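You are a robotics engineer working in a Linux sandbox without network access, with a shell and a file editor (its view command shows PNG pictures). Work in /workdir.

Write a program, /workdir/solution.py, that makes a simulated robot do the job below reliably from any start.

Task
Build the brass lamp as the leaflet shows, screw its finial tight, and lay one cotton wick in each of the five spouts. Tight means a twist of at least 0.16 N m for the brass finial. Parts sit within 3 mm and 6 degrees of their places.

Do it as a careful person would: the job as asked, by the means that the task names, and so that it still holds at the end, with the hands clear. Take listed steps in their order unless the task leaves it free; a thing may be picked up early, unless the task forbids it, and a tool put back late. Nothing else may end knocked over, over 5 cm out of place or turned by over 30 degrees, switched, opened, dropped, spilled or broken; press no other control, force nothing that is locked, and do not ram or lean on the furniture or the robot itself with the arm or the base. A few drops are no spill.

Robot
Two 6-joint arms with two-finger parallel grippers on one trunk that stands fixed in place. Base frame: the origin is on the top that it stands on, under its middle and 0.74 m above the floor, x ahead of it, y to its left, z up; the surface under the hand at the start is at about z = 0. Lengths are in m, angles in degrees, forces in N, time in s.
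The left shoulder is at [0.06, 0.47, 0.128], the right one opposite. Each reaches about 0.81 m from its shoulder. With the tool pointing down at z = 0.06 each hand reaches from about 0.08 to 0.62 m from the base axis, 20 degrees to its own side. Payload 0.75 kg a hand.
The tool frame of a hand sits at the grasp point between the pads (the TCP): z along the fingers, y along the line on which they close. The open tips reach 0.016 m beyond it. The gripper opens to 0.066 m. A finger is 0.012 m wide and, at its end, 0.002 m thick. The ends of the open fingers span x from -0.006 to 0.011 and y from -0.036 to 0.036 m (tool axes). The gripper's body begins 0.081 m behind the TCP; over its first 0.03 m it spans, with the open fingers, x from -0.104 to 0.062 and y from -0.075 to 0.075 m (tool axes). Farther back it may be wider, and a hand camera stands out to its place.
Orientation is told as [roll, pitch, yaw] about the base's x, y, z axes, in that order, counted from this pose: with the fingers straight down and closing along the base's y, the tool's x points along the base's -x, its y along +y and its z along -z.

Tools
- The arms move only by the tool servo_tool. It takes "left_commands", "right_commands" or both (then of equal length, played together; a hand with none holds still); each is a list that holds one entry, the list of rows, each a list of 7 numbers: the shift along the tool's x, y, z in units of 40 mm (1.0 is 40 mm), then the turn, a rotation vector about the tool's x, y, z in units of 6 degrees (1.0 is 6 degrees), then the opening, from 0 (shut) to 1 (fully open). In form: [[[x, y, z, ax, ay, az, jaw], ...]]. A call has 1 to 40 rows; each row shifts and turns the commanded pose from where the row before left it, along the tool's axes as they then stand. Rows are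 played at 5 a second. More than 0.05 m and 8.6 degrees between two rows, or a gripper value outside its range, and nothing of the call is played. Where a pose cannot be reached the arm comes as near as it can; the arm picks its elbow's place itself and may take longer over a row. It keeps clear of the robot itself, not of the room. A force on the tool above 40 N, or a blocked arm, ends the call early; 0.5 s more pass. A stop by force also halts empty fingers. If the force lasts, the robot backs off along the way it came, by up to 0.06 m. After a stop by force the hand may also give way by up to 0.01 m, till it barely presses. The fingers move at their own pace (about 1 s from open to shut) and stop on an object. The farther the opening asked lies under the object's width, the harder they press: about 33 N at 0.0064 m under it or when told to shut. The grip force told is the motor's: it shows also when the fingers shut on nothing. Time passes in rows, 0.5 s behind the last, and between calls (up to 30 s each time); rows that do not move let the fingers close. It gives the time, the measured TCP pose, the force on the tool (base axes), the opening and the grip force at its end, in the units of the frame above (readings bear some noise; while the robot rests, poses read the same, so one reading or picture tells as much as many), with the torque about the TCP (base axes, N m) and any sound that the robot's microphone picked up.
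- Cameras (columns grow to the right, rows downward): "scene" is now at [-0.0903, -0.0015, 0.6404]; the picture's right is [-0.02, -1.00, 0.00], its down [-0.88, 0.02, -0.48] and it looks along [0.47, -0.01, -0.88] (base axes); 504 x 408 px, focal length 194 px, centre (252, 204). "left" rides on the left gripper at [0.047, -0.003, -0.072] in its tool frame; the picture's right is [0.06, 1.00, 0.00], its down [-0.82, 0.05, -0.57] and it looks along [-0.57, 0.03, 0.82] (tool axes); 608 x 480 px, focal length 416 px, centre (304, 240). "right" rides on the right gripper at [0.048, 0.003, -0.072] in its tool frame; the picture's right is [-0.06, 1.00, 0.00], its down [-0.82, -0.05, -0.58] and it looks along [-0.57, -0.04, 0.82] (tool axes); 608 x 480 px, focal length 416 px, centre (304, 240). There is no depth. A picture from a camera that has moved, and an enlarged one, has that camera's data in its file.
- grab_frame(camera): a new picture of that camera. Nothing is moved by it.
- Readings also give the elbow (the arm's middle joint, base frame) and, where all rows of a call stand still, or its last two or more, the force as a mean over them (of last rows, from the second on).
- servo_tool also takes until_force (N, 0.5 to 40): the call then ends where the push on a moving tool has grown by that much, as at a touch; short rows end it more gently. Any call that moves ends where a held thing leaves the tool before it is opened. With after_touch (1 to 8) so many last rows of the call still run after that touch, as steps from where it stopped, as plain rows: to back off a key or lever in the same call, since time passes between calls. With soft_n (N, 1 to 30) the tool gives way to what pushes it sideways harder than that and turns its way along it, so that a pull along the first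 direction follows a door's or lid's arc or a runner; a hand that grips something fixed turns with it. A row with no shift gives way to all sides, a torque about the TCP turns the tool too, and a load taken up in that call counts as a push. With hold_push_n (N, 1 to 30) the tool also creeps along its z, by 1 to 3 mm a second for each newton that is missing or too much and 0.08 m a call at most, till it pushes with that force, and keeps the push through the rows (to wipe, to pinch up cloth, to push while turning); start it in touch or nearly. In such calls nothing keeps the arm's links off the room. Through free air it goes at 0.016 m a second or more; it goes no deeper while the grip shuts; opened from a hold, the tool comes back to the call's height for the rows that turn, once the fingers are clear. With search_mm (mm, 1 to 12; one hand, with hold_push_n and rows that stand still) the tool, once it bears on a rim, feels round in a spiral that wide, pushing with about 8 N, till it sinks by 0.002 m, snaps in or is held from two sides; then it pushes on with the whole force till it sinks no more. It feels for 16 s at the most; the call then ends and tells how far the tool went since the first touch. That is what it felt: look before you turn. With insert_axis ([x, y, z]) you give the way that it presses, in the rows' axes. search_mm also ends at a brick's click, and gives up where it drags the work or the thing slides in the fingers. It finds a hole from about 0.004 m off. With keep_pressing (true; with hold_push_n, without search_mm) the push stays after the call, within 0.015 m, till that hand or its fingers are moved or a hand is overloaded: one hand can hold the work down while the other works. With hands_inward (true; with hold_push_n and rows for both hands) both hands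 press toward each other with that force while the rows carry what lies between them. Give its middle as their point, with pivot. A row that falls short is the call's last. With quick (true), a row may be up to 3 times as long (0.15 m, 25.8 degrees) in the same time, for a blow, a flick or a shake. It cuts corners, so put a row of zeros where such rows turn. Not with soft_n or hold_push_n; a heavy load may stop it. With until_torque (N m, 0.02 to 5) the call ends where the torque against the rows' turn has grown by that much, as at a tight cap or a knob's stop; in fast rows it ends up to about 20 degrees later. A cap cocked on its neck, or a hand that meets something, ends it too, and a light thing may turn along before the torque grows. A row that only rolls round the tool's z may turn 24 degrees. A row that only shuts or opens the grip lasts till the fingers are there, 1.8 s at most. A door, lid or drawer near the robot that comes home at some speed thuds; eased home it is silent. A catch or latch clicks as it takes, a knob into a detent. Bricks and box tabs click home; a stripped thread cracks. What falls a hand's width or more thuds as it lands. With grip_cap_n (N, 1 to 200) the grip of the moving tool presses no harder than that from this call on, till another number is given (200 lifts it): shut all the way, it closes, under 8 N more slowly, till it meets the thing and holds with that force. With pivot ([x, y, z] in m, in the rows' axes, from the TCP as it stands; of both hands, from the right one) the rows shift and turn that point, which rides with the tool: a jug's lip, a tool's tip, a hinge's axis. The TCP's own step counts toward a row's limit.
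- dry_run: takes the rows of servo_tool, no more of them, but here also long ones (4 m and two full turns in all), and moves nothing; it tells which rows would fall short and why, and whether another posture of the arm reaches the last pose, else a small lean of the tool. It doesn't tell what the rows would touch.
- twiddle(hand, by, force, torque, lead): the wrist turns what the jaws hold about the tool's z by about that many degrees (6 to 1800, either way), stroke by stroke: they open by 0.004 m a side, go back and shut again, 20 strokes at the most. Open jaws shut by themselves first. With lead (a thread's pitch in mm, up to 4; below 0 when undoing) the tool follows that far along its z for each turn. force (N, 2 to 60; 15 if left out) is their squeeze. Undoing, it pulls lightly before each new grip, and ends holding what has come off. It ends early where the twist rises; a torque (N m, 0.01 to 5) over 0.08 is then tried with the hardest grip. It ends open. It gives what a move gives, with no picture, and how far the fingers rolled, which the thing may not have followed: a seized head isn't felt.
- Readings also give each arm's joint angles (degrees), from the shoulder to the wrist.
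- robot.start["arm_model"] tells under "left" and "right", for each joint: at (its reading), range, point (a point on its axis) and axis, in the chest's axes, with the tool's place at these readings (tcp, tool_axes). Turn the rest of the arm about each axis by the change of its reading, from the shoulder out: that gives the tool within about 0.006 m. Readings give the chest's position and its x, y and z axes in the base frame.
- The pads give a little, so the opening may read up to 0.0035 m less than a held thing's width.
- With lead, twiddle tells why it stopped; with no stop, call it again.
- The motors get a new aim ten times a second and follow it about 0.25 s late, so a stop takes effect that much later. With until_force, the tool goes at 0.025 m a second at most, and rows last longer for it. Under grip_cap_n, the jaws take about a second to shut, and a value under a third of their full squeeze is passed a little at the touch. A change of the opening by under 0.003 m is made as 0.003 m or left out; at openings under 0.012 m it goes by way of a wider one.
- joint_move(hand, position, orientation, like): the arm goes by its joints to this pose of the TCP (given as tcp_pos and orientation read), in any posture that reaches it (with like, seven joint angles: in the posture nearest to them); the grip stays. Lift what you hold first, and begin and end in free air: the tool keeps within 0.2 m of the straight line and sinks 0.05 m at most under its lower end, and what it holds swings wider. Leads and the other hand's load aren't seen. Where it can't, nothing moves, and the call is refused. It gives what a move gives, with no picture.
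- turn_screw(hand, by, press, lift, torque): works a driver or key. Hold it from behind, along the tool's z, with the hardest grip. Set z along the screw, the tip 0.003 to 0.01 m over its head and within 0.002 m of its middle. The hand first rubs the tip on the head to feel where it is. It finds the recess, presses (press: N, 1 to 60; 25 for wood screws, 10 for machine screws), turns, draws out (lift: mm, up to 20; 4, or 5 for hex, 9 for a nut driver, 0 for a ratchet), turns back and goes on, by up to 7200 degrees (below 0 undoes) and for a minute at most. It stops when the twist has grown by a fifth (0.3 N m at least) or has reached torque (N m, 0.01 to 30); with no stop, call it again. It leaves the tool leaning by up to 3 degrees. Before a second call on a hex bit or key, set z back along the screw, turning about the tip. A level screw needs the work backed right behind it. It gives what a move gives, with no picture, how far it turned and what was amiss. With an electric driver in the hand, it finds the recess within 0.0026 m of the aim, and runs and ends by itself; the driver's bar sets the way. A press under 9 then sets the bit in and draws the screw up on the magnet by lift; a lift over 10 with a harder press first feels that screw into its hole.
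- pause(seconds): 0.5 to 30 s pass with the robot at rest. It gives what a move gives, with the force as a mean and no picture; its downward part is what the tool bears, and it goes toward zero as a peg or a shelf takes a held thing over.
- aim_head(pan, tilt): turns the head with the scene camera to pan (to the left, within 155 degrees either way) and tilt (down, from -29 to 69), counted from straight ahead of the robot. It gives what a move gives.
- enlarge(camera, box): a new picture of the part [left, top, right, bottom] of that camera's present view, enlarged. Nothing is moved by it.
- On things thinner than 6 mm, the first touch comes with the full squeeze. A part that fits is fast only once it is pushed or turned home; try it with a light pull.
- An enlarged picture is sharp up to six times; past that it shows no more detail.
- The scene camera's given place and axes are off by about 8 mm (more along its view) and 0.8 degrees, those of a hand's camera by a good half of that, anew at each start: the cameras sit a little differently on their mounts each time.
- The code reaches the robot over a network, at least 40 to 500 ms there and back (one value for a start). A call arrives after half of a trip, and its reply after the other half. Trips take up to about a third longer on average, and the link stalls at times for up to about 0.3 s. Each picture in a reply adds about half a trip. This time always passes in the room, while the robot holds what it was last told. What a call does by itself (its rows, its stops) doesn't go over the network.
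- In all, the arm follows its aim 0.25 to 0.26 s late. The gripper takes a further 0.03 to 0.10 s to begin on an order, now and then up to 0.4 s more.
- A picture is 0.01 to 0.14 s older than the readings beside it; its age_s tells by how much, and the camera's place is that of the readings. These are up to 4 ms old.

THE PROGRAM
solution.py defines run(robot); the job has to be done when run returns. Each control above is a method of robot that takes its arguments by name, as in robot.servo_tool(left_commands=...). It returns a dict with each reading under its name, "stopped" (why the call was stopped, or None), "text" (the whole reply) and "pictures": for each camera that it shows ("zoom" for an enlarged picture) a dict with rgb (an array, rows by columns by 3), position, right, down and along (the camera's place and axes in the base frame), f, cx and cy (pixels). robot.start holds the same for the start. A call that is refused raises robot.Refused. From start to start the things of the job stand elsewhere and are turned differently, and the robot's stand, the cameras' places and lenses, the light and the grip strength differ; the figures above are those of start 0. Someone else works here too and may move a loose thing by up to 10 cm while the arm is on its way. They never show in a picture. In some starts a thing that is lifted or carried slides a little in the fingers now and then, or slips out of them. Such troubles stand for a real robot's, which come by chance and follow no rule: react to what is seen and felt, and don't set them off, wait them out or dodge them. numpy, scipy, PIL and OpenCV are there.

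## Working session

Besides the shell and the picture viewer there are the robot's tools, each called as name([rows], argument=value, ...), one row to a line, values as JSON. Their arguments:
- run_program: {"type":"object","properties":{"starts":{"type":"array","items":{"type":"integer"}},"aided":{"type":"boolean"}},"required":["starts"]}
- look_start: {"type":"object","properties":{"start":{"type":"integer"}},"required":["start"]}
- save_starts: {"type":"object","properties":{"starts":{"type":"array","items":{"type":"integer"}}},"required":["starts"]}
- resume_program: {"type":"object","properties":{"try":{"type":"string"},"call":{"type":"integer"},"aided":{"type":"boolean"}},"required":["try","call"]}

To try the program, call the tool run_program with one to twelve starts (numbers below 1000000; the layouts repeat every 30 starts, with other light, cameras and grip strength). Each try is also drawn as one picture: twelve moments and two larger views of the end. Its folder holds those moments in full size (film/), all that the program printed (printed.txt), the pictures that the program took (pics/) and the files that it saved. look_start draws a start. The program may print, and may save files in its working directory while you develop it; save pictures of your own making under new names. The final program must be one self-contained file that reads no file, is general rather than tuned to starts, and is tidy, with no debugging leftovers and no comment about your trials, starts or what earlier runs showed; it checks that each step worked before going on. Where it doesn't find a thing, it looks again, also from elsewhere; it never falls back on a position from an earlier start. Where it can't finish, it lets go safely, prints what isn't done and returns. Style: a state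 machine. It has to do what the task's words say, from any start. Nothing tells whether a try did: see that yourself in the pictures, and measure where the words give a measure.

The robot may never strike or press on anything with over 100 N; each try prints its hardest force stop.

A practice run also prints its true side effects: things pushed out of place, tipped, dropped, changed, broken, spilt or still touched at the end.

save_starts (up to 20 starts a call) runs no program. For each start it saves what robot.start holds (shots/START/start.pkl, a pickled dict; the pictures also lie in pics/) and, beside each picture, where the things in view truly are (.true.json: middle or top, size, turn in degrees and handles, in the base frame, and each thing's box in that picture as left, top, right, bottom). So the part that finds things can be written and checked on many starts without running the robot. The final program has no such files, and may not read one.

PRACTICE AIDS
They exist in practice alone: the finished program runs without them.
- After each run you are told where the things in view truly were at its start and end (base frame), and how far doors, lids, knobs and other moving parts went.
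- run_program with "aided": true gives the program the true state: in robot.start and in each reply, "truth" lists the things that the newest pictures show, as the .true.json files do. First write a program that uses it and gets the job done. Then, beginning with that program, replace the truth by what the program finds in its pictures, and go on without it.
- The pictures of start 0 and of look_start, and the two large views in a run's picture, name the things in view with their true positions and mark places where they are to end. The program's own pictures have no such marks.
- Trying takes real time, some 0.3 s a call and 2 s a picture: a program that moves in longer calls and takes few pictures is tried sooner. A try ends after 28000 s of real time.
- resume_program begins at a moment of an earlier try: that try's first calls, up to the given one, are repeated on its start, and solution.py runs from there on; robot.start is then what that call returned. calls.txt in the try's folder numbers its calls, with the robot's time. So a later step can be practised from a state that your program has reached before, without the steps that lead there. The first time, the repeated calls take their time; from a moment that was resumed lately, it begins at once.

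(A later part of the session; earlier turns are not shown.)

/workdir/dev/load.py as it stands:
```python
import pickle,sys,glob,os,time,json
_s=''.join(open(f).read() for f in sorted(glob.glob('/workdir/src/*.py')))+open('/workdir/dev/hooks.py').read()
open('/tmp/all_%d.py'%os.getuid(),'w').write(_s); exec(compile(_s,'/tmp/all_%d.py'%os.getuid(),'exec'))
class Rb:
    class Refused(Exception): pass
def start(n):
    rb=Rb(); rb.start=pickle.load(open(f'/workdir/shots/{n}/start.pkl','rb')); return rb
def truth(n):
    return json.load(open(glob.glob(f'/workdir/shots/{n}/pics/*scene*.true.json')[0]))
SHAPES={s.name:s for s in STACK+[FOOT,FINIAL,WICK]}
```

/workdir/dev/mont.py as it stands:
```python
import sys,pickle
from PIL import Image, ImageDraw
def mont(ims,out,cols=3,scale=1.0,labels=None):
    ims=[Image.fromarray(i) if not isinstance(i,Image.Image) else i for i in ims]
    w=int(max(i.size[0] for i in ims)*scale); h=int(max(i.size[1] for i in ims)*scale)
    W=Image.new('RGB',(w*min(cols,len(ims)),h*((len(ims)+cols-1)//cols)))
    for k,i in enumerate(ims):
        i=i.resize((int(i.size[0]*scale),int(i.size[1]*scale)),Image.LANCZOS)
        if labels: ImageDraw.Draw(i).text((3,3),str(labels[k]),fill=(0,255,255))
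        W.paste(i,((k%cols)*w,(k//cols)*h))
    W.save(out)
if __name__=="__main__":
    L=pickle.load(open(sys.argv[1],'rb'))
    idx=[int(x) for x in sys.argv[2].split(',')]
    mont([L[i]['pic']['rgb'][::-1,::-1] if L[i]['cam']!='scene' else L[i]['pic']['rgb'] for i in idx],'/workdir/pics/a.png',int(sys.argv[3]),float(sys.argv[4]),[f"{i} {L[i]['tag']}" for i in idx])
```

View /workdir/runs/015_start4/film.png

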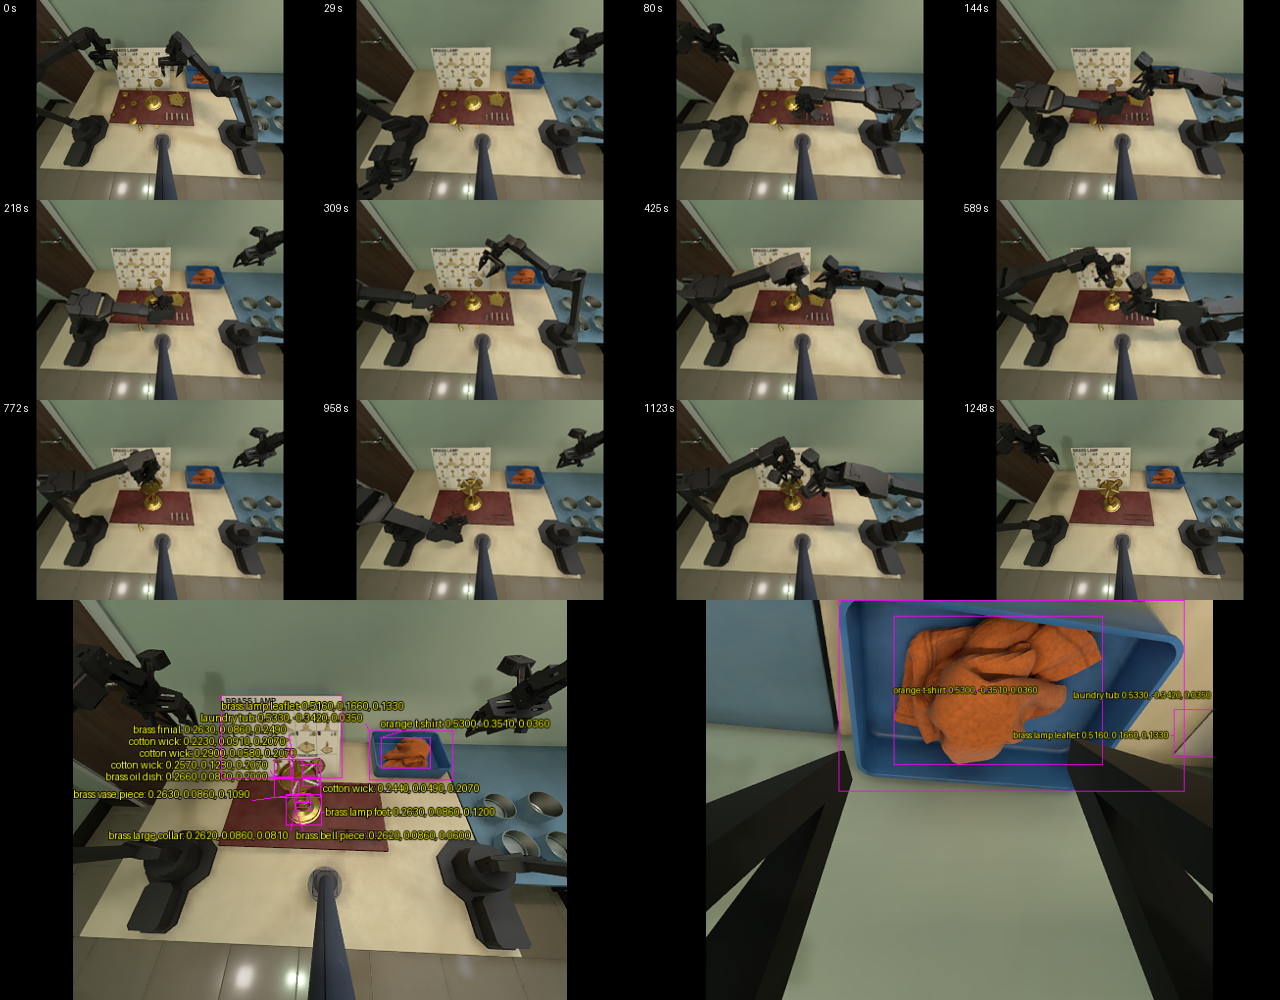

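```bash
cd /workdir; cat > dev/tr.py <<'EOF'
"""tr.py RUN name first last : truth of a part, relative to the foot, per call"""
import pickle,sys,glob,numpy as np
d=pickle.load(open(glob.glob(f'/workdir/runs/{sys.argv[1]}')[0]+'/rec.pkl','rb')); r=d['record']
logs={}
for l in open(glob.glob(f'/workdir/runs/{sys.argv[1]}')[0]+'/printed.txt'):
    if l.startswith('['):
        try: logs.setdefault(int(l[1:].split()[0]),[]).append(l.split(']',1)[1].strip())
        except: pass
for c in range(int(sys.argv[3]),int(sys.argv[4])+1):
    n,a,x=r[c-1]
    if isinstance(x,str): print(c,n,x); continue
    T=x.get('truth') or []; f=[t for t in T if 'foot' in t['name']]; p=[t for t in T if sys.argv[2] in t['name']]
    s=' '.join('%s z%.0f t%d y%d'%((np.array(t['centre'][:2])*1000-(np.array(f[0]['centre'][:2])*1000 if f and len(sys.argv)<6 else 0)).round().astype(int),t['foot_top_z'][0]*1000,t['tilt'],t['yaw']) for t in p)
    print(c,n[:7],s,'foot',f and (f[0]['centre'][:2],f[0]['tilt']),'|',' ; '.join(logs.get(c,[]))[:110])
EOF
python dev/tr.py 015_start4 vase 103 110 abs; python dev/tr.py 015_start4 bead 195 233;  python dev/tr.py 015_start4 bead 251 275
```

```text
103 enlarge [373 208] z12 t0 y90 foot ([0.277, 0.078], 0) | seated 0.53 [-0.31  0.51 -0.83] ; STATE choose ; plan vase piece thread left 0.59 tilt 35.00 goal [0. 0. 1.] [
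104 servo_t [373 208] z12 t0 y90 foot ([0.277, 0.078], 0) | 
105 servo_t [373 208] z12 t0 y90 foot ([0.277, 0.078], 0) | 
106 enlarge [373 208] z12 t0 y90 foot ([0.277, 0.078], 0) | close look 0.91 [-1.25 -0.82 -0.61] [ 0.39 -0.32  1.32]
107 servo_t [323 250] z12 t0 y90 foot ([0.277, 0.078], 0) | 
108 servo_t [323 250] z12 t0 y90 foot ([0.277, 0.078], 0) | at grasp [ 0.33 -0.65  0.04]
109 servo_t [323 250] z12 t0 y90 foot ([0.277, 0.078], 0) | closed 0.00 23.14 16.10 ; STATE recover
110 pause [323 250] z12 t0 y90 foot ([0.277, 0.078], 0) | 
195 enlarge [-116  275] z50 t0 y-172 foot ([0.277, 0.078], 0) | in hand 0.91 0.91 75 [ 0.51 -1.07 -1.12] [ 0.16 -0.4   0.07] 29.30 ; STATE thread
196 servo_t [-1  0] z248 t1 y91 foot ([0.277, 0.078], 0) | 
197 enlarge [-1  0] z248 t1 y91 foot ([0.277, 0.078], 0) | in hand 0.62 0.46 76 [-1.02  0.11  0.35] [-0.31 -2.23 -0.15] 29.30
198 servo_t [0 3] z244 t2 y91 foot ([0.277, 0.078], 0) | 
199 enlarge [0 3] z244 t2 y91 foot ([0.277, 0.078], 0) | sight right sup 0.86 n 46 rod -0.10 0.214 miss 2.48 (model 0.45) lean -1.1 (0.4) dz 0.1 [0.79 0.62]
200 servo_t [0 3] z244 t2 y91 foot ([0.277, 0.078], 0) | 
201 enlarge [0 3] z244 t2 y91 foot ([0.277, 0.078], 0) | sight right sup 0.87 n 39 rod 0.30 0.231 miss -0.72 (model -0.01) lean -1.3 (-1.1) dz 0.4 [ 0.93 -0.37] ; alig
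202 servo_t [-1 -1] z230 t0 y91 foot ([0.277, 0.078], 0) | 
203 servo_t [0 0] z226 t0 y90 foot ([0.277, 0.078], 0) | down to -6.5 [-0.27  0.37  3.51] [0. 0.] [2.9, -10.7, 2.5]
204 enlarge [0 0] z226 t0 y90 foot ([0.277, 0.078], 0) | sight right sup 0.77 n 37 rod -0.10 0.221 miss 0.19 (model -0.39) lean 0.1 (-0.0) dz -0.1 [ 0.93 -0.38]
205 servo_t [0 0] z230 t0 y91 foot ([0.277, 0.078], 0) | 
206 servo_t [-1  1] z226 t1 y91 foot ([0.277, 0.078], 0) | down to -9.5 [-0.69  0.63  6.76] [0. 0.] [5.2, -10.3, 3.7]
207 enlarge [-1  1] z226 t1 y91 foot ([0.277, 0.078], 0) | sight right sup 0.76 n 38 rod -0.30 0.220 miss -0.94 (model -0.88) lean -0.8 (-0.6) dz -0.2 [ 0.93 -0.38]
208 servo_t [0 1] z231 t0 y91 foot ([0.277, 0.078], 0) | 
209 servo_t [0 3] z228 t1 y91 foot ([0.277, 0.078], 0) | down to -9.2 [-0.05  2.53  9.08] [0.45 1.11] [3.2, -9.8, 3.8]
210 enlarge [0 3] z228 t1 y91 foot ([0.277, 0.078], 0) | sight right sup 0.76 n 39 rod 0.00 0.222 miss -0.84 (model -1.00) lean -0.7 (-0.6) dz -0.1 [ 0.93 -0.38]
211 servo_t [-1 -1] z234 t0 y92 foot ([0.277, 0.078], 0) | 
212 servo_t [-1  0] z228 t1 y92 foot ([0.277, 0.078], 0) | down to -6.7 [-1.03 -0.07  5.97] [-0.45 -1.11] [3.6, -10.4, 5.2]
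213 enlarge [-1  0] z228 t1 y92 foot ([0.277, 0.078], 0) | sight right sup 0.77 n 38 rod 0.10 0.220 miss -0.89 (model -0.93) lean -0.5 (-0.4) dz -0.2 [ 0.93 -0.38]
214 servo_t [-1 -1] z233 t0 y92 foot ([0.277, 0.078], 0) | 
215 servo_t [-1  0] z227 t1 y91 foot ([0.277, 0.078], 0) | down to -7.2 [-0.54  0.35  5.17] [0. 0.] [3.4, -12.0, 3.0]
216 enlarge [-1  0] z227 t1 y91 foot ([0.277, 0.078], 0) | sight right sup 0.74 n 38 rod 0.20 0.222 miss -0.73 (model -0.63) lean -0.2 (-0.2) dz -0.4 [ 0.93 -0.38]
217 servo_t [0 2] z233 t0 y92 foot ([0.277, 0.078], 0) | 
218 servo_t [0 3] z229 t1 y92 foot ([0.277, 0.078], 0) | down to -8.5 [0.8  2.84 8.42] [0.83 2.04] [3.7, -10.8, 7.0]
219 enlarge [0 3] z229 t1 y92 foot ([0.277, 0.078], 0) | sight right sup 0.73 n 39 rod 0.00 0.228 miss -0.34 (model -0.33) lean -0.2 (-0.4) dz -0.1 [ 0.93 -0.38]
220 servo_t [-1 -3] z234 t0 y92 foot ([0.277, 0.078], 0) | 
221 servo_t [-3 -1] z229 t1 y92 foot ([0.277, 0.078], 0) | down to -6.6 [-2.27 -1.27  6.56] [-0.83 -2.04] [3.9, -10.7, 4.8]
222 enlarge [-3 -1] z229 t1 y92 foot ([0.277, 0.078], 0) | sight right sup 0.81 n 38 rod -0.10 0.232 miss -1.67 (model -1.62) lean -0.2 (-0.3) dz -0.4 [ 0.93 -0.38]
223 servo_t [0 0] z234 t0 y92 foot ([0.277, 0.078], 0) | 
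224 servo_t [0 2] z229 t1 y93 foot ([0.277, 0.078], 0) | down to -6.5 [0.05 2.35 6.31] [0.23 0.56] [3.1, -10.1, 4.6]
225 enlarge [0 2] z229 t1 y93 foot ([0.277, 0.078], 0) | sight right sup 0.74 n 39 rod 0.00 0.227 miss -0.62 (model -0.85) lean -0.4 (-0.4) dz -0.3 [ 0.93 -0.38]
226 servo_t [-1 -1] z234 t0 y93 foot ([0.277, 0.078], 0) | 
227 servo_t [-2  0] z229 t1 y93 foot ([0.277, 0.078], 0) | down to -6.7 [-1.94  0.37  6.67] [-0.23 -0.56] [3.3, -12.2, 3.6]
228 enlarge [-2  0] z229 t1 y93 foot ([0.277, 0.078], 0) | sight right sup 0.81 n 38 rod -0.10 0.222 miss -1.98 (model -1.93) lean 0.1 (-0.3) dz -0.5 [ 0.93 -0.38]
229 servo_t [0 3] z235 t0 y93 foot ([0.277, 0.078], 0) | 
230 servo_t [1 5] z229 t1 y93 foot ([0.277, 0.078], 0) | down to -6.6 [1.29 4.64 6.42] [1.21 2.96] [3.3, -11.2, 4.9]
231 enlarge [1 5] z229 t1 y93 foot ([0.277, 0.078], 0) | sight right sup 0.75 n 40 rod -0.20 0.223 miss -0.66 (model -0.57) lean -0.5 (-0.4) dz -0.0 [ 0.93 -0.38]
232 servo_t [-2 -3] z235 t0 y93 foot ([0.277, 0.078], 0) | 
233 servo_t [-4 -2] z229 t1 y93 foot ([0.277, 0.078], 0) | down to -6.6 [-3.06 -1.86  6.56] [-1.21 -2.96] [3.3, -10.8, 4.5] ; STATE recover
251 enlarge [-114  275] z51 t0 y-170 foot ([0.277, 0.078], 0) | in hand 0.88 0.86 76 [ 0.27 -0.52 -0.5 ] [ 0.11 -0.72  0.05] 29.30 ; STATE thread
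252 servo_t [ 3 -1] z246 t1 y-89 foot ([0.277, 0.078], 0) | 
253 enlarge [ 3 -1] z246 t1 y-89 foot ([0.277, 0.078], 0) | in hand 0.50 0.29 76 [-1.28  0.12  0.69] [-0.33 -2.36 -0.17] 29.30
254 servo_t [-2  1] z245 t3 y-89 foot ([0.277, 0.078], 0) | 
255 servo_t [-2  1] z245 t3 y-89 foot ([0.277, 0.078], 0) | 
256 enlarge [-2  1] z245 t3 y-89 foot ([0.277, 0.078], 0) | sight right sup 0.92 n 89 rod 0.20 0.269 miss -2.09 (model -1.73) lean -0.1 (-0.6) dz 0.7 [ 0.6 -0.8]
257 servo_t [-3  2] z246 t3 y-89 foot ([0.277, 0.078], 0) | 
258 enlarge [-3  2] z246 t3 y-89 foot ([0.277, 0.078], 0) | sight right sup 0.93 n 44 rod 0.10 0.222 miss -1.25 (model -0.10) lean 2.6 (0.0) dz 1.6 [0.79 0.62] ; aligned 
259 servo_t [1 0] z231 t0 y-90 foot ([0.277, 0.078], 0) | 
260 servo_t [ 0 -1] z225 t0 y-89 foot ([0.277, 0.078], 0) | down to -6.5 [ 0.35 -0.19  2.17] [0. 0.] [7.9, -8.8, 2.9]
261 servo_t [-1  0] z217 t1 y-89 foot ([0.277, 0.078], 0) | down to -18.0 [-0.56  0.29  5.67] [0. 0.] [7.1, -7.6, 3.2]
262 servo_t [ 0 -1] z222 t0 y-89 foot ([0.277, 0.078], 0) | 
263 servo_t [0 0] z215 t0 y-89 foot ([0.277, 0.078], 0) | down to -18.8 [0.84 0.99 4.85] [0.8 0. ] [7.2, -8.2, 3.4]
264 servo_t [1 0] z220 t0 y-89 foot ([0.277, 0.078], 0) | 
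265 servo_t [-1  1] z216 t1 y-89 foot ([0.277, 0.078], 0) | down to -20.5 [-0.1   1.17  7.3 ] [-0.59  0.54] [7.9, -7.8, 3.7]
266 servo_t [ 0 -1] z220 t0 y-89 foot ([0.277, 0.078], 0) | 
267 servo_t [-1  0] z213 t0 y-89 foot ([0.277, 0.078], 0) | down to -19.7 [-0.39  0.36  3.72] [ 0.07 -0.8 ] [7.9, -6.5, 3.0]
268 servo_t [1 0] z219 t0 y-88 foot ([0.277, 0.078], 0) | 
269 servo_t [0 0] z210 t0 y-88 foot ([0.277, 0.078], 0) | down to -22.5 [0.02 1.16 3.3 ] [0.49 0.63] [6.8, -8.6, 2.3]
270 servo_t [ 0 -1] z216 t0 y-88 foot ([0.277, 0.078], 0) | 
271 servo_t [-1  0] z207 t0 y-88 foot ([0.277, 0.078], 0) | down to -25.7 [-0.32  0.26  3.71] [-0.79 -0.14] [9.2, -7.8, 3.1]
272 servo_t [0 0] z212 t0 y-88 foot ([0.277, 0.078], 0) | 
273 servo_t [-1  0] z204 t0 y-88 foot ([0.277, 0.078], 0) | down to -28.5 [0.09 0.74 2.95] [ 0.68 -0.43] [7.4, -7.7, 2.3]
274 servo_t [0 0] z209 t0 y-88 foot ([0.277, 0.078], 0) | 
275 servo_t [-1  0] z200 t0 y-88 foot ([0.277, 0.078], 0) | down to -32.0 [-0.09  0.86  2.69] [-0.21  0.77] [7.1, -8.3, 1.8]
```

```bash
cd /workdir; grep -n "STATE thread\|Setback\|plan " runs/015_start13/printed.txt | cut -c1-150; python dev/tr.py 015_start13 "small c" 130 215 | grep -E "down to|sight|aligned"
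```

```text
39:[ 39   104] plan bell piece thread left 1.09 tilt 55.00 goal [0. 0. 1.] [ -49.   29.  100.   43.   89. -139.] [ -76.   40.   74.   53.   85. -114.]
45:[ 48   121] STATE thread
63:[ 72   172] plan large collar thread left 1.41 tilt 55.00 goal [0. 0. 1.] [ -96.   21.  123.   53.   73. -144.] [ -76.   39.   73.   52.   85. -113
69:[ 80   188] STATE thread
84:[ 99   225] plan vase piece thread left 0.55 tilt 35.00 goal [0. 0. 1.] [-56.  20. 102.  41.  53. -93.] [-68.  21.  85.  33.  62. -74.]
90:[106   240] STATE thread
107:[127   281] plan small collar thread left 0.72 tilt 30.00 goal [0. 0. 1.] [ -73.   -1.  139.   34.   58. -129.] [-67.  21.  80.  26.  67. -68.]
113:[135   296] STATE thread
130:Setback: the small collar doesn't go down the rod
149:[175   371] plan small collar thread left 0.81 tilt 30.00 goal [0. 0. 1.] [ -73.   -1.  139.   34.   58. -129.] [-59.  14.  91.   5.  48. -15.]
155:[182   389] STATE thread
172:Setback: the small collar doesn't go down the rod
191:[222   464] plan small collar thread left 1.08 tilt 30.00 goal [0. 0. 1.] [ -73.   -1.  139.   34.   58. -129.] [-52.  15.  90. -20.  52.  35.]
197:[229   482] STATE thread
222:[264   540] plan stem bead thread left 0.75 tilt 15.00 goal [0. 0. 1.] [-40.  -1. 133.  -2.  35.  -2.] [-57.  22.  73.  -3.  72.   2.]
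228:[272   555] STATE thread
246:[299   604] plan flared piece thread left 0.37 tilt 15.00 goal [0. 0. 1.] [-50.   8. 119.  -2.  40.  -2.] [-57.  22.  67.  -3.  78.   2.]
252:[306   618] STATE thread
264:[320   643] plan oil dish thread right 0.49 tilt 23.51 goal [0. 0. 1.] [ 64.  20. 103. -25.  63.   6.] [ 72.  23.  63. -18.  82. -44.]
270:Setback: the right arm was stopped: stopped in row 5 (right hand): the held thing left the tool; the commanded pose is now the measured one
285:[337   675] plan oil dish thread right 0.49 tilt 23.00 goal [0. 0. 1.] [ 64.  21. 101. -24.  62.  14.] [ 72.  24.  61. -17.  83. -35.]
291:[344   691] STATE thread
303:[362   727] plan top sleeve thread left 2.40 tilt 60.00 goal [0. 0. 1.] [-93.  16. 118.  42.  48.  55.] [-76.  14.  92.  62.  65. -94.]
306:Setback: the top sleeve is no longer where it was
321:[376   762] plan top sleeve thread left 2.07 tilt 55.00 goal [0. 0. 1.] [-63.  22. 110. -39.  70. -31.] [-47.   4. 103. -54.  36.  65.]
327:[383   776] STATE thread
328:Setback: the left arm finds no free way
344:[398   818] plan top sleeve thread left 2.65 tilt 60.00 goal [0. 0. 1.] [-67.  23. 106. -30.  72. -46.] [-76.  14.  92.  62.  65. -94.]
350:[405   833] STATE thread
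357:Setback: the top sleeve and the rod aren't seen well enough
360:Setback: the left arm finds no free way
139 enlarge [-3  2] z245 t0 y46 foot ([0.327, 0.027], 0) | sight left sup 0.88 n 103 rod -0.70 0.276 miss -0.89 (model -1.61) lean -0.2 (-0.2) dz 0.0 [-0.16 -0.99]
141 enlarge [-3  2] z245 t0 y46 foot ([0.327, 0.027], 0) | sight right sup 0.73 n 57 rod 0.60 0.169 miss -2.71 (model -2.27) lean 0.9 (-0.1) dz 0.9 [ 1.   -0.04] ; align
143 servo_t [0 1] z223 t1 y46 foot ([0.327, 0.027], 0) | down to -6.5 [0.62 0.11 0.48] [0. 0.] [3.7, -11.0, 3.4]
144 servo_t [-1  0] z216 t1 y46 foot ([0.327, 0.028], 0) | down to -18.0 [-0.49  0.96  4.88] [0. 0.] [4.3, -13.8, 3.6]
146 servo_t [0 0] z217 t1 y46 foot ([0.327, 0.028], 0) | down to -19.6 [0.61 0.76 6.79] [0.8 0. ] [3.4, -11.7, 3.7]
148 servo_t [-1  1] z216 t1 y46 foot ([0.327, 0.027], 0) | down to -19.3 [-0.75  0.68  6.2 ] [-0.59  0.54] [6.0, -11.7, 2.8]
150 servo_t [0 1] z216 t1 y46 foot ([0.327, 0.027], 0) | down to -19.6 [0.42 0.55 6.07] [ 0.07 -0.8 ] [4.3, -11.0, 3.1]
152 servo_t [0 1] z217 t1 y46 foot ([0.327, 0.027], 0) | down to -20.1 [0.7  0.75 6.93] [0.49 0.63] [4.6, -12.6, 4.0]
154 servo_t [-1  0] z217 t1 y46 foot ([0.327, 0.027], 0) | down to -19.6 [-0.62  0.12  6.57] [-0.79 -0.14] [5.7, -12.7, 3.8]
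156 servo_t [0 0] z215 t0 y46 foot ([0.327, 0.027], 0) | down to -19.6 [-0.24 -0.35  4.83] [ 0.68 -0.43] [4.5, -11.0, 1.9]
158 servo_t [0 1] z217 t1 y46 foot ([0.327, 0.027], 0) | down to -21.2 [0.03 0.93 8.16] [-0.21  0.77] [-0.4, -2.7, 1.9]
160 servo_t [-1  0] z214 t0 y46 foot ([0.327, 0.027], 0) | down to -19.6 [-0.5  -0.1   4.08] [-0.37 -0.71] [5.2, -12.7, 2.5]
162 servo_t [1 1] z217 t1 y46 foot ([0.327, 0.027], 0) | down to -22.0 [0.7  0.33 8.77] [0.75 0.27] [4.3, -12.6, 4.4]
164 servo_t [-1  1] z217 t1 y46 foot ([0.327, 0.027], 0) | down to -19.7 [-0.9   0.41  6.41] [-0.74  0.31] [5.5, -13.4, 1.9] ; STATE recover
186 enlarge [0 1] z245 t0 y10 foot ([0.327, 0.027], 0) | sight left sup 0.81 n 99 rod -2.00 0.208 miss -0.67 (model -2.67) lean 0.4 (0.4) dz -0.0 [-0.77 -0.64]
188 enlarge [0 2] z245 t0 y10 foot ([0.327, 0.027], 0) | sight right sup 0.68 n 60 rod -2.20 0.256 miss -0.15 (model -0.66) lean 0.4 (-0.5) dz 1.3 [ 0.74 -0.68] ; alig
190 servo_t [ 2 -1] z211 t33 y21 foot ([0.327, 0.027], 0) | down to -6.5 [ 1.98 -1.76  0.27] [0. 0.] [0.6, -2.7, 10.8]
191 servo_t [ 2 -2] z212 t31 y24 foot ([0.327, 0.028], 0) | down to -18.0 [ 2.21 -2.54  9.85] [0. 0.] [5.9, -11.2, 7.9]
193 servo_t [ 1 -1] z212 t31 y24 foot ([0.327, 0.028], 0) | down to -14.7 [ 1.92 -1.62  7.02] [0.8 0. ] [7.1, -13.8, 3.7]
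195 servo_t [ 2 -2] z212 t30 y23 foot ([0.326, 0.029], 0) | down to -14.1 [ 0.96 -1.    6.32] [-0.59  0.54] [8.7, -12.9, 3.7]
197 servo_t [ 2 -1] z212 t31 y23 foot ([0.326, 0.028], 0) | down to -14.3 [ 1.4  -1.57  6.26] [ 0.07 -0.8 ] [8.6, -13.2, 5.0]
199 servo_t [ 2 -2] z212 t30 y23 foot ([0.326, 0.029], 0) | down to -14.5 [ 1.33 -1.32  6.35] [0.49 0.63] [7.1, -13.8, 5.2]
201 servo_t [ 2 -2] z213 t30 y23 foot ([0.326, 0.029], 0) | down to -14.7 [ 1.47 -1.2   6.92] [-0.79 -0.14] [7.5, -12.6, 3.8]
203 servo_t [ 2 -2] z213 t30 y23 foot ([0.326, 0.029], 0) | down to -14.3 [ 1.31 -0.93  6.3 ] [ 0.68 -0.43] [6.3, -11.0, 4.2]
205 servo_t [ 2 -2] z213 t30 y23 foot ([0.326, 0.029], 0) | down to -14.5 [ 1.36 -0.89  6.78] [-0.21  0.77] [7.9, -11.8, 4.0]
207 servo_t [ 1 -2] z212 t30 y23 foot ([0.326, 0.029], 0) | down to -14.2 [ 0.63 -1.03  6.04] [-0.37 -0.71] [7.4, -11.7, 3.4]
209 servo_t [ 2 -1] z214 t30 y23 foot ([0.326, 0.029], 0) | down to -14.7 [ 1.62 -0.46  8.37] [0.75 0.27] [7.8, -13.9, 4.2]
211 servo_t [ 1 -1] z218 t29 y22 foot ([0.326, 0.029], 0) | down to -12.8 [ 1.06  0.13 10.45] [-0.74  0.31] [7.4, -10.8, 5.6] ; STATE recover
```

```bash
cd /workdir; sed -n '268,362p' runs/015_start13/printed.txt | grep -v "wick \[" | cut -c1-190; python dev/tr.py 015_start13 "sleeve" 330 419 abs | cut -c1-90 | awk 'NR%3==0'
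```

```text
[327   660] closed 3.10 4.00 27.90
[328   662]    TEXT servo_tool ['stopped in row 5 (right hand): the held thing left the tool; the commanded pose is now the measured one']
Setback: the right arm was stopped: stopped in row 5 (right hand): the held thing left the tool; the commanded pose is now the measured one
[328   662] STATE recover
[332   668] STATE survey
[337   675] foot again 0.71 63 [ 0.01  0.15 -0.06]
[337   675]    foot [332.73  28.83  28.  ] 0.00 0.00
[337   675]    oil dish [ 359.9  -151.96   24.49] 0.31 0.99
[337   675]    top sleeve [145.56  75.08  11.37] 89.98 0.94
[337   675]    finial [206.64  17.28  23.6 ] 90.45 0.79
[337   675] STATE calibrate_arms
[337   675] STATE choose
[337   675] plan oil dish thread right 0.49 tilt 23.00 goal [0. 0. 1.] [ 64.  21. 101. -24.  62.  14.] [ 72.  24.  61. -17.  83. -35.]
[337   675] STATE pick
[339   683] close look 0.89 [-1.77 -0.3   0.34] [0.22 0.15 0.07]
[341   688] at grasp [0.09 0.53 0.85]
[342   689] closed 3.40 4.00 27.90
[344   691] in hand 0.95 0.95 43 [ 0.73  0.1  -3.33] [ 1.04  0.91 -1.96] 3.40
[344   691] STATE thread
[346   698] in hand 0.82 0.82 43 [0.07 0.07 0.29] [-0.19  0.18  0.11] 3.40
[349   703]   sight left sup 0.50 n 138 rod -1.10 0.219 miss 0.13 (model 2.20) lean 0.9 (0.1) dz -4.2 [-0.93 -0.38]
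[351   708]   sight left sup 0.45 n 140 rod -1.70 0.270 miss 0.19 (model -1.39) lean -1.1 (0.5) dz -1.1 [-0.79  0.61]
[351   708] aligned [-0.63 -0.88  0.  ] (array([0.14, 0.99, 0.  ]), 0.0003503342543005403) lean [-0.11 -1.88]
[353   713]   down to -6.5 [-0.93 -0.77  2.29] [0. 0.] [4.3, 13.6, 2.6]
[354   715]   down to -18.0 [-1.22 -0.88  1.51] [0. 0.] [4.2, 14.8, 1.7]
[355   717]   down to -29.5 [-0.36 -0.18  2.54] [0. 0.] [0.1, 0.5, 0.4]
[357   720]   down to -33.5 [-0.16 -0.45  3.37] [0.8 0. ] [3.1, 13.4, 2.6]
[359   724]   down to -40.0 [-0.87 -0.36  1.94] [-0.59  0.54] [4.5, 13.4, 0.8]
[362   727] seated 0.59 [1.11 0.68 0.86]
[362   727] STATE choose
[362   727] plan top sleeve thread left 2.40 tilt 60.00 goal [0. 0. 1.] [-93.  16. 118.  42.  48.  55.] [-76.  14.  92.  62.  65. -94.]
[362   727] STATE pick
[364   737] close look 0.00 [-0.02  0.03  0.14] [0. 0. 0.]
Setback: the top sleeve is no longer where it was
[364   737] STATE recover
[367   742] STATE survey
[372   753] foot again 0.72 63 [ 0.17 -0.28 -0.08]
[372   753]    foot [332.9   28.55  28.  ] 0.00 0.00
[372   753]    finial [206.55  17.16  23.56] 90.50 0.78
[372   753] STATE calibrate_arms
[372   753] STATE choose
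[372   753] STATE search
[376   762] STATE choose
[376   762] plan top sleeve thread left 2.07 tilt 55.00 goal [0. 0. 1.] [-63.  22. 110. -39.  70. -31.] [-47.   4. 103. -54.  36.  65.]
[376   762] STATE pick
[378   768] close look 1.05 [-0.49 -1.17 -1.67] [-0.04 -0.27  1.86]
[380   772] at grasp [ 0.69 -0.37  0.22]
[381   774] closed 21.70 23.00 28.50
[383   776] in hand 0.72 0.72 47 [0.13 0.07 1.11] [ 0.09  0.21 -0.12] 21.70
[383   776] STATE thread
Setback: the left arm finds no free way
[384   781] STATE recover
[385   796] STATE put_back
[388   802] STATE survey
[392   807] foot again 0.72 63 [ 0.01 -0.06 -0.09]
[392   807]    foot [332.91  28.49  28.  ] 0.00 0.00
[392   807]    finial [206.59  17.17  23.54] 90.51 0.79
[392   807] STATE calibrate_arms
[392   807] STATE choose
[392   807] STATE search
[398   818] STATE choose
[398   818] plan top sleeve thread left 2.65 tilt 60.00 goal [0. 0. 1.] [-67.  23. 106. -30.  72. -46.] [-76.  14.  92.  62.  65. -94.]
[398   818] STATE pick
[400   825] close look 0.67 [-0.43 -0.11 -1.21] [-0.05 -0.36  0.98]
[402   830] at grasp [-0.19  0.45  0.75]
[403   831] closed 22.00 23.00 28.40
[405   833] in hand 0.86 0.86 46 [0.17 0.79 0.65] [ 0.01 -0.01 -0.02] 22.00
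[405   833] STATE thread
[407   851] in hand 0.82 0.82 46 [ 0.01 -0.01 -0.02] [ 0.03  0.07 -0.05] 22.00
[409   853]   sight left sup 0.85 n 45 rod 0.50 0.263 miss -6.29 (model -5.80) lean -0.2 (-0.2) dz -0.0 [-0.21 -0.98]
[411   858]   sight right sup 0.04 n 73 rod 3.40 0.178 miss 7.65 (model 7.75) lean -13.7 (0.5) dz 2.8 [0.99 0.15]
[413   860]   sight right sup 0.04 n 71 rod 2.70 0.184 miss 5.48 (model 7.69) lean -2.8 (0.5) dz -0.5 [0.99 0.13]
[415   862]   sight right sup 0.05 n 62 rod 3.10 0.162 miss 5.77 (model 7.72) lean -15.4 (0.5) dz 1.4 [0.99 0.14]
[416   862]   sight right sup 0.07 n 71 rod 2.60 0.193 miss 5.56 (model 7.72) lean 1.2 (0.5) dz -1.7 [0.99 0.14]
Setback: the top sleeve and the rod aren't seen well enough
[416   862] STATE recover
[417   865] STATE put_back
Setback: the left arm finds no free way
[419   876] STATE end
332 servo_t [139  75] z-3 t90 y-94 foot ([0.326, 0.029], 0) | STATE survey
335 enlarge [139  75] z-3 t90 y-94 foot ([0.326, 0.029], 0) | 
338 servo_t [139  75] z-3 t90 y-94 foot ([0.326, 0.029], 0) | 
341 servo_t [139  75] z-3 t90 y-94 foot ([0.326, 0.029], 0) | at grasp [0.09 0.53 0.85]
344 enlarge [139  75] z-3 t90 y-94 foot ([0.326, 0.029], 0) | in hand 0.95 0.95 43 [ 0.73 
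347 servo_t [139  75] z-3 t90 y-94 foot ([0.326, 0.029], 0) | 
350 servo_t [139  75] z-3 t90 y-94 foot ([0.326, 0.029], 0) | 
353 servo_t [139  75] z-3 t90 y-94 foot ([0.326, 0.029], 0) | down to -6.5 [-0.93 -0.77  2
356 servo_t [139  75] z-3 t90 y-94 foot ([0.326, 0.03], 0) | 
359 servo_t [139  75] z-3 t90 y-94 foot ([0.326, 0.03], 0) | down to -40.0 [-0.87 -0.36  1
362 enlarge [139  75] z-3 t90 y-94 foot ([0.326, 0.03], 0) | seated 0.59 [1.11 0.68 0.86] 
365 pause [ 99 109] z-3 t90 y-97 foot ([0.326, 0.03], 0) | 
368 servo_t [ 99 109] z-3 t90 y-97 foot ([0.326, 0.03], 0) | 
371 enlarge [ 99 109] z-3 t90 y-97 foot ([0.326, 0.03], 0) | 
374 grab_fr [ 99 109] z-3 t90 y-97 foot ([0.326, 0.03], 0) | 
377 servo_t [ 99 109] z-3 t90 y-97 foot ([0.326, 0.03], 0) | 
380 servo_t [ 99 109] z-3 t90 y-97 foot ([0.326, 0.03], 0) | at grasp [ 0.69 -0.37  0.22]
383 enlarge [ 98 109] z39 t90 y-96 foot ([0.326, 0.03], 0) | in hand 0.72 0.72 47 [0.13 0.
386 servo_t [ 97 109] z-3 t90 y-97 foot ([0.326, 0.03], 0) | 
389 servo_t [ 97 109] z-3 t90 y-97 foot ([0.326, 0.03], 0) | 
392 enlarge [ 97 109] z-3 t90 y-97 foot ([0.326, 0.03], 0) | foot again 0.72 63 [ 0.01 -0.
395 servo_t [ 97 109] z-3 t90 y-97 foot ([0.326, 0.03], 0) | 
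398 grab_fr [ 97 109] z-3 t90 y-97 foot ([0.326, 0.03], 0) | STATE choose ; plan top sleev
401 servo_t [ 97 109] z-3 t90 y-97 foot ([0.326, 0.03], 0) | 
404 servo_t [ 97 110] z39 t90 y-96 foot ([0.326, 0.03], 0) | 
407 enlarge [329  25] z251 t179 y-28 foot ([0.326, 0.03], 0) | in hand 0.82 0.82 46 [ 0.01
410 servo_t [337  34] z241 t179 y-27 foot ([0.326, 0.03], 0) | 
413 enlarge [337  35] z242 t179 y-27 foot ([0.326, 0.03], 0) | sight right sup 0.04 n 71 r
416 enlarge [337  35] z242 t179 y-27 foot ([0.326, 0.03], 0) | sight right sup 0.07 n 71 r
419 servo_t [335  35] z253 t178 y-28 foot ([0.326, 0.03], 0) | STATE end
```

```bash
cd /workdir; mkdir -p pics; python dev/rec.py 015_start13 400,405,407,409,411,416 3 0.7; cat > /tmp/q.py <<'EOF'
import pickle,numpy as np
np.set_printoptions(precision=2,suppress=True,linewidth=200)
d=pickle.load(open('/workdir/runs/015_start13/rec.pkl','rb'))
for k in d['kept']:
    if k.get('kind')=='move' and 380<=k['call']<=419: print(k['call'],k['arm'],len(k['path']),'goal',np.degrees(k['path'][-1]).round(1),'err',np.degrees(k['q']-k['path'][-1]),'lag',np.degrees(k['q']-k['command']),'learnt',np.degrees(k['learnt']).round(1).tolist(),k['force'])
EOF
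python /tmp/q.py
```

```text
380 left 3 goal [-62.7  21.9 110.9 -39.7  68.2 -31.9] err [ 0.06  0.16 -0.3   0.13  0.29 -0.04] lag [ 0.18  1.1  -0.56  0.6   0.6  -0.18] learnt [[-0.6, 1.0, -0.1, 0.1, 0.2, -0.0], [-0.0, 0.7, -0.9, 0.4, 0.0, -0.5]] [3.2, -0.8, 7.6]
382 left 5 goal [-62.7  17.2 109.  -38.1  73.8 -36.3] err [-0.02 -0.48  0.32  0.03 -0.13  0.46] lag [ 0.08  3.16  0.78  0.09 -0.19  0.1 ] learnt [[-0.6, 1.1, -0.3, 0.1, 0.2, -0.1], [0.0, 0.7, -0.9, 0.5, 0.2, -0.5]] [-0.7, 1.3, -5.6]
384 right 1 goal [ 10. -20. 100.   0.  80.   0.] err [-0.02  0.24  0.07 -0.2  -0.21  0.02] lag [ 0.05  1.38 -0.04 -0.21  0.34  0.24] learnt [[0.1, 0.1, 0.0, 0.0, -0.2, -0.1], [0.0, -0.4, -0.4, 0.3, 0.2, 0.1]] [5.5, 0.5, 4.0]
386 left 11 goal [-62.7  21.9 110.9 -39.7  68.2 -31.9] err [-0.02 -0.24  0.44 -0.27 -0.3   0.19] lag [-0.1   0.78  0.03  0.27  0.15  0.03] learnt [[-0.6, 1.1, -0.3, 0.1, 0.2, -0.1], [0.0, 0.5, -0.7, 0.5, 0.2, -0.2]] [0.9, -0.5, 2.2]
388 left 5 goal [-59.   18.  107.1 -37.3  76.  -34.5] err [ 0.4  -0.33 -0.03  0.26  0.02 -0.07] lag [-0.39  3.08  0.57  0.34 -0.11 -0.2 ] learnt [[-0.6, 1.1, -0.3, 0.1, 0.2, -0.1], [0.0, 0.5, -0.7, 0.5, 0.2, -0.2]] [-0.5, 1.0, -4.9]
389 left 14 goal [-10. -20. 100.   0.  80.   0.] err [-1.04  0.39 -0.65  0.9   0.48 -1.22] lag [-1.63  2.26  0.33  1.1   0.37 -1.38] learnt [[-0.4, 1.1, -0.3, 0.3, 0.2, -0.1], [0.0, 0.3, -0.7, 0.5, 0.2, -0.3]] [0.8, -1.4, -2.3]
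393 left 10 goal [-41.3   7.1  93.7   0.7  90.8  16.9] err [-0.54 -0.15  0.17 -0.16 -0.02  0.1 ] lag [-0.39  0.86  0.69  0.43  0.1  -0.67] learnt [[-1.0, 1.1, -0.3, 0.7, 0.4, -0.7], [0.0, 0.5, -1.1, 0.5, 0.2, -0.3]] [-6.4, 5.9, -2.5]
395 left 5 goal [-58.7 -13.9 117.7   1.1  87.7  19.3] err [ 0.38  0.42 -0.06 -0.63 -0.04  0.82] lag [ 0.26  2.59 -0.47  0.02  0.42  0.11] learnt [[-1.0, 1.0, -0.3, 0.7, 0.4, -0.6], [-0.3, 0.5, -1.0, 0.5, 0.2, -0.3]] [4.3, -5.8, 2.2]
397 left 6 goal [-77.2   7.7  92.8   1.2  90.8  21. ] err [ 0.07  0.16  0.12 -0.59 -0.09  0.18] lag [ 0.15  1.09  0.72 -0.25  0.02 -0.13] learnt [[-1.0, 1.0, -0.3, 0.4, 0.4, -0.2], [-0.1, 0.7, -1.0, 0.5, 0.1, -0.3]] [-0.7, 8.7, -3.2]
399 left 17 goal [-63.8  19.6  99.7 -27.8  81.5 -48.1] err [-0.1   0.19 -0.07  0.14 -0.13  0.1 ] lag [ 0.01  1.22  0.4   0.18  0.3  -0.12] learnt [[-1.0, 1.1, -0.3, 0.1, 0.4, -0.1], [-0.0, 0.7, -0.9, 0.5, 0.1, -0.3]] [-3.0, 5.4, 0.4]
401 left 5 goal [-66.1  21.6 105.2 -29.6  73.3 -47.2] err [-0.05  0.06 -0.17 -0.11  0.2  -0.13] lag [ 0.01  1.18 -0.61  0.43  0.56 -0.29] learnt [[-1.0, 1.2, -0.3, 0.2, 0.4, -0.1], [-0.1, 0.7, -1.0, 0.5, 0.1, -0.3]] [0.4, -2.4, 3.4]
402 left 3 goal [-66.9  22.6 106.5 -30.2  71.  -46.7] err [ 0.05 -0.05 -0.02 -0.04  0.25 -0.06] lag [ 0.08  1.1  -0.54  0.44  0.71 -0.29] learnt [[-1.0, 1.2, -0.4, 0.2, 0.4, -0.1], [-0.1, 0.7, -1.0, 0.4, 0.2, -0.3]] [1.0, -1.6, 3.3]
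404 left 5 goal [-66.8  18.1 104.8 -29.4  76.6 -49.8] err [-0.08 -0.6   0.27  0.16 -0.07  0.11] lag [-0.01  3.11  0.69  0.28 -0.01 -0.05] learnt [[-1.0, 1.2, -0.4, 0.2, 0.4, -0.2], [-0.1, 0.7, -1.0, 0.4, 0.3, -0.3]] [-0.7, 0.7, -5.7]
406 left 16 goal [-75.7  12.6  84.5  58.   68.5 -85.2] err [ 0.17  0.4  -0.9  -1.27 -0.19  0.92] lag [ 0.23  1.53  0.04 -1.08  0.4   0.81] learnt [[-1.0, 1.2, -0.4, 0.2, 0.3, -0.2], [-0.1, 0.4, -0.8, 0.4, 0.3, -0.2]] [-1.9, 7.9, -3.0]
408 left 2 goal [-75.5  12.6  86.2  58.5  67.1 -86.6] err [ 1.14 -0.26  0.25 -0.54 -0.67  0.3 ] lag [ 0.03  3.37 -0.28 -0.98 -0.17  0.65] learnt [[-1.0, 1.4, -0.4, -0.4, 0.3, -0.2], [-0.0, 0.4, -1.3, 0.4, 0.2, 0.3]] [2.2, -11.5, 1.6]
410 right 15 goal [ 42.7  13.1  60.5  27.6  89.5 -53.7] err [-0.27  0.26 -0.65  0.01  0.73 -0.27] lag [-0.36  0.26  0.66 -0.11  0.2  -0.04] learnt [[0.1, 0.1, 0.1, -0.1, -0.2, -0.1], [0.0, -0.3, -0.4, 0.3, 0.1, 0.1]] [-5.2, -6.5, -5.4]
412 right 1 goal [ 42.7  13.1  60.5  27.6  89.5 -53.7] err [ 0.01 -0.7   0.54 -0.3  -0.41 -0.15] lag [-0.21  2.1   0.47  0.05  0.03 -0.34] learnt [[-0.1, 0.2, 0.1, -0.1, 0.1, -0.1], [0.0, -0.3, -0.7, 0.3, 0.1, -0.0]] [7.9, 6.1, 6.1]
414 right 1 goal [ 42.7  13.1  60.5  27.6  89.5 -53.7] err [ 0.04 -0.06 -0.05 -0.15 -0.1   0.03] lag [-0.18  0.07  0.94 -0.26 -0.26 -0.24] learnt [[-0.1, 0.2, 0.3, -0.1, 0.1, -0.2], [0.0, -0.7, -0.7, 0.2, -0.1, -0.0]] [-5.9, -5.5, -6.0]
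418 left 2 goal [-74.3  11.7  85.5  57.4  67.  -84.8] err [-0.02 -0.12  0.24 -0.9  -0.35  0.41] lag [ 0.06  3.35  0.74 -0.44 -0.32  0.15] learnt [[-0.4, 1.4, -0.3, -0.7, 0.3, -0.2], [-0.0, 0.3, -1.3, 0.4, -0.1, 0.4]] [0.4, 0.6, -4.3]
419 right 15 goal [ 10. -20. 100.   0.  80.   0.] err [-0.11  0.35  0.06 -0.03 -0.01  0.09] lag [ 0.08  1.27  0.26  0.17  0.22 -0.17] learnt [[-0.0, 0.2, 0.3, -0.1, 0.1, -0.2], [0.0, -0.7, -0.7, 0.2, -0.1, -0.0]] [5.6, 1.0, 3.9]
```

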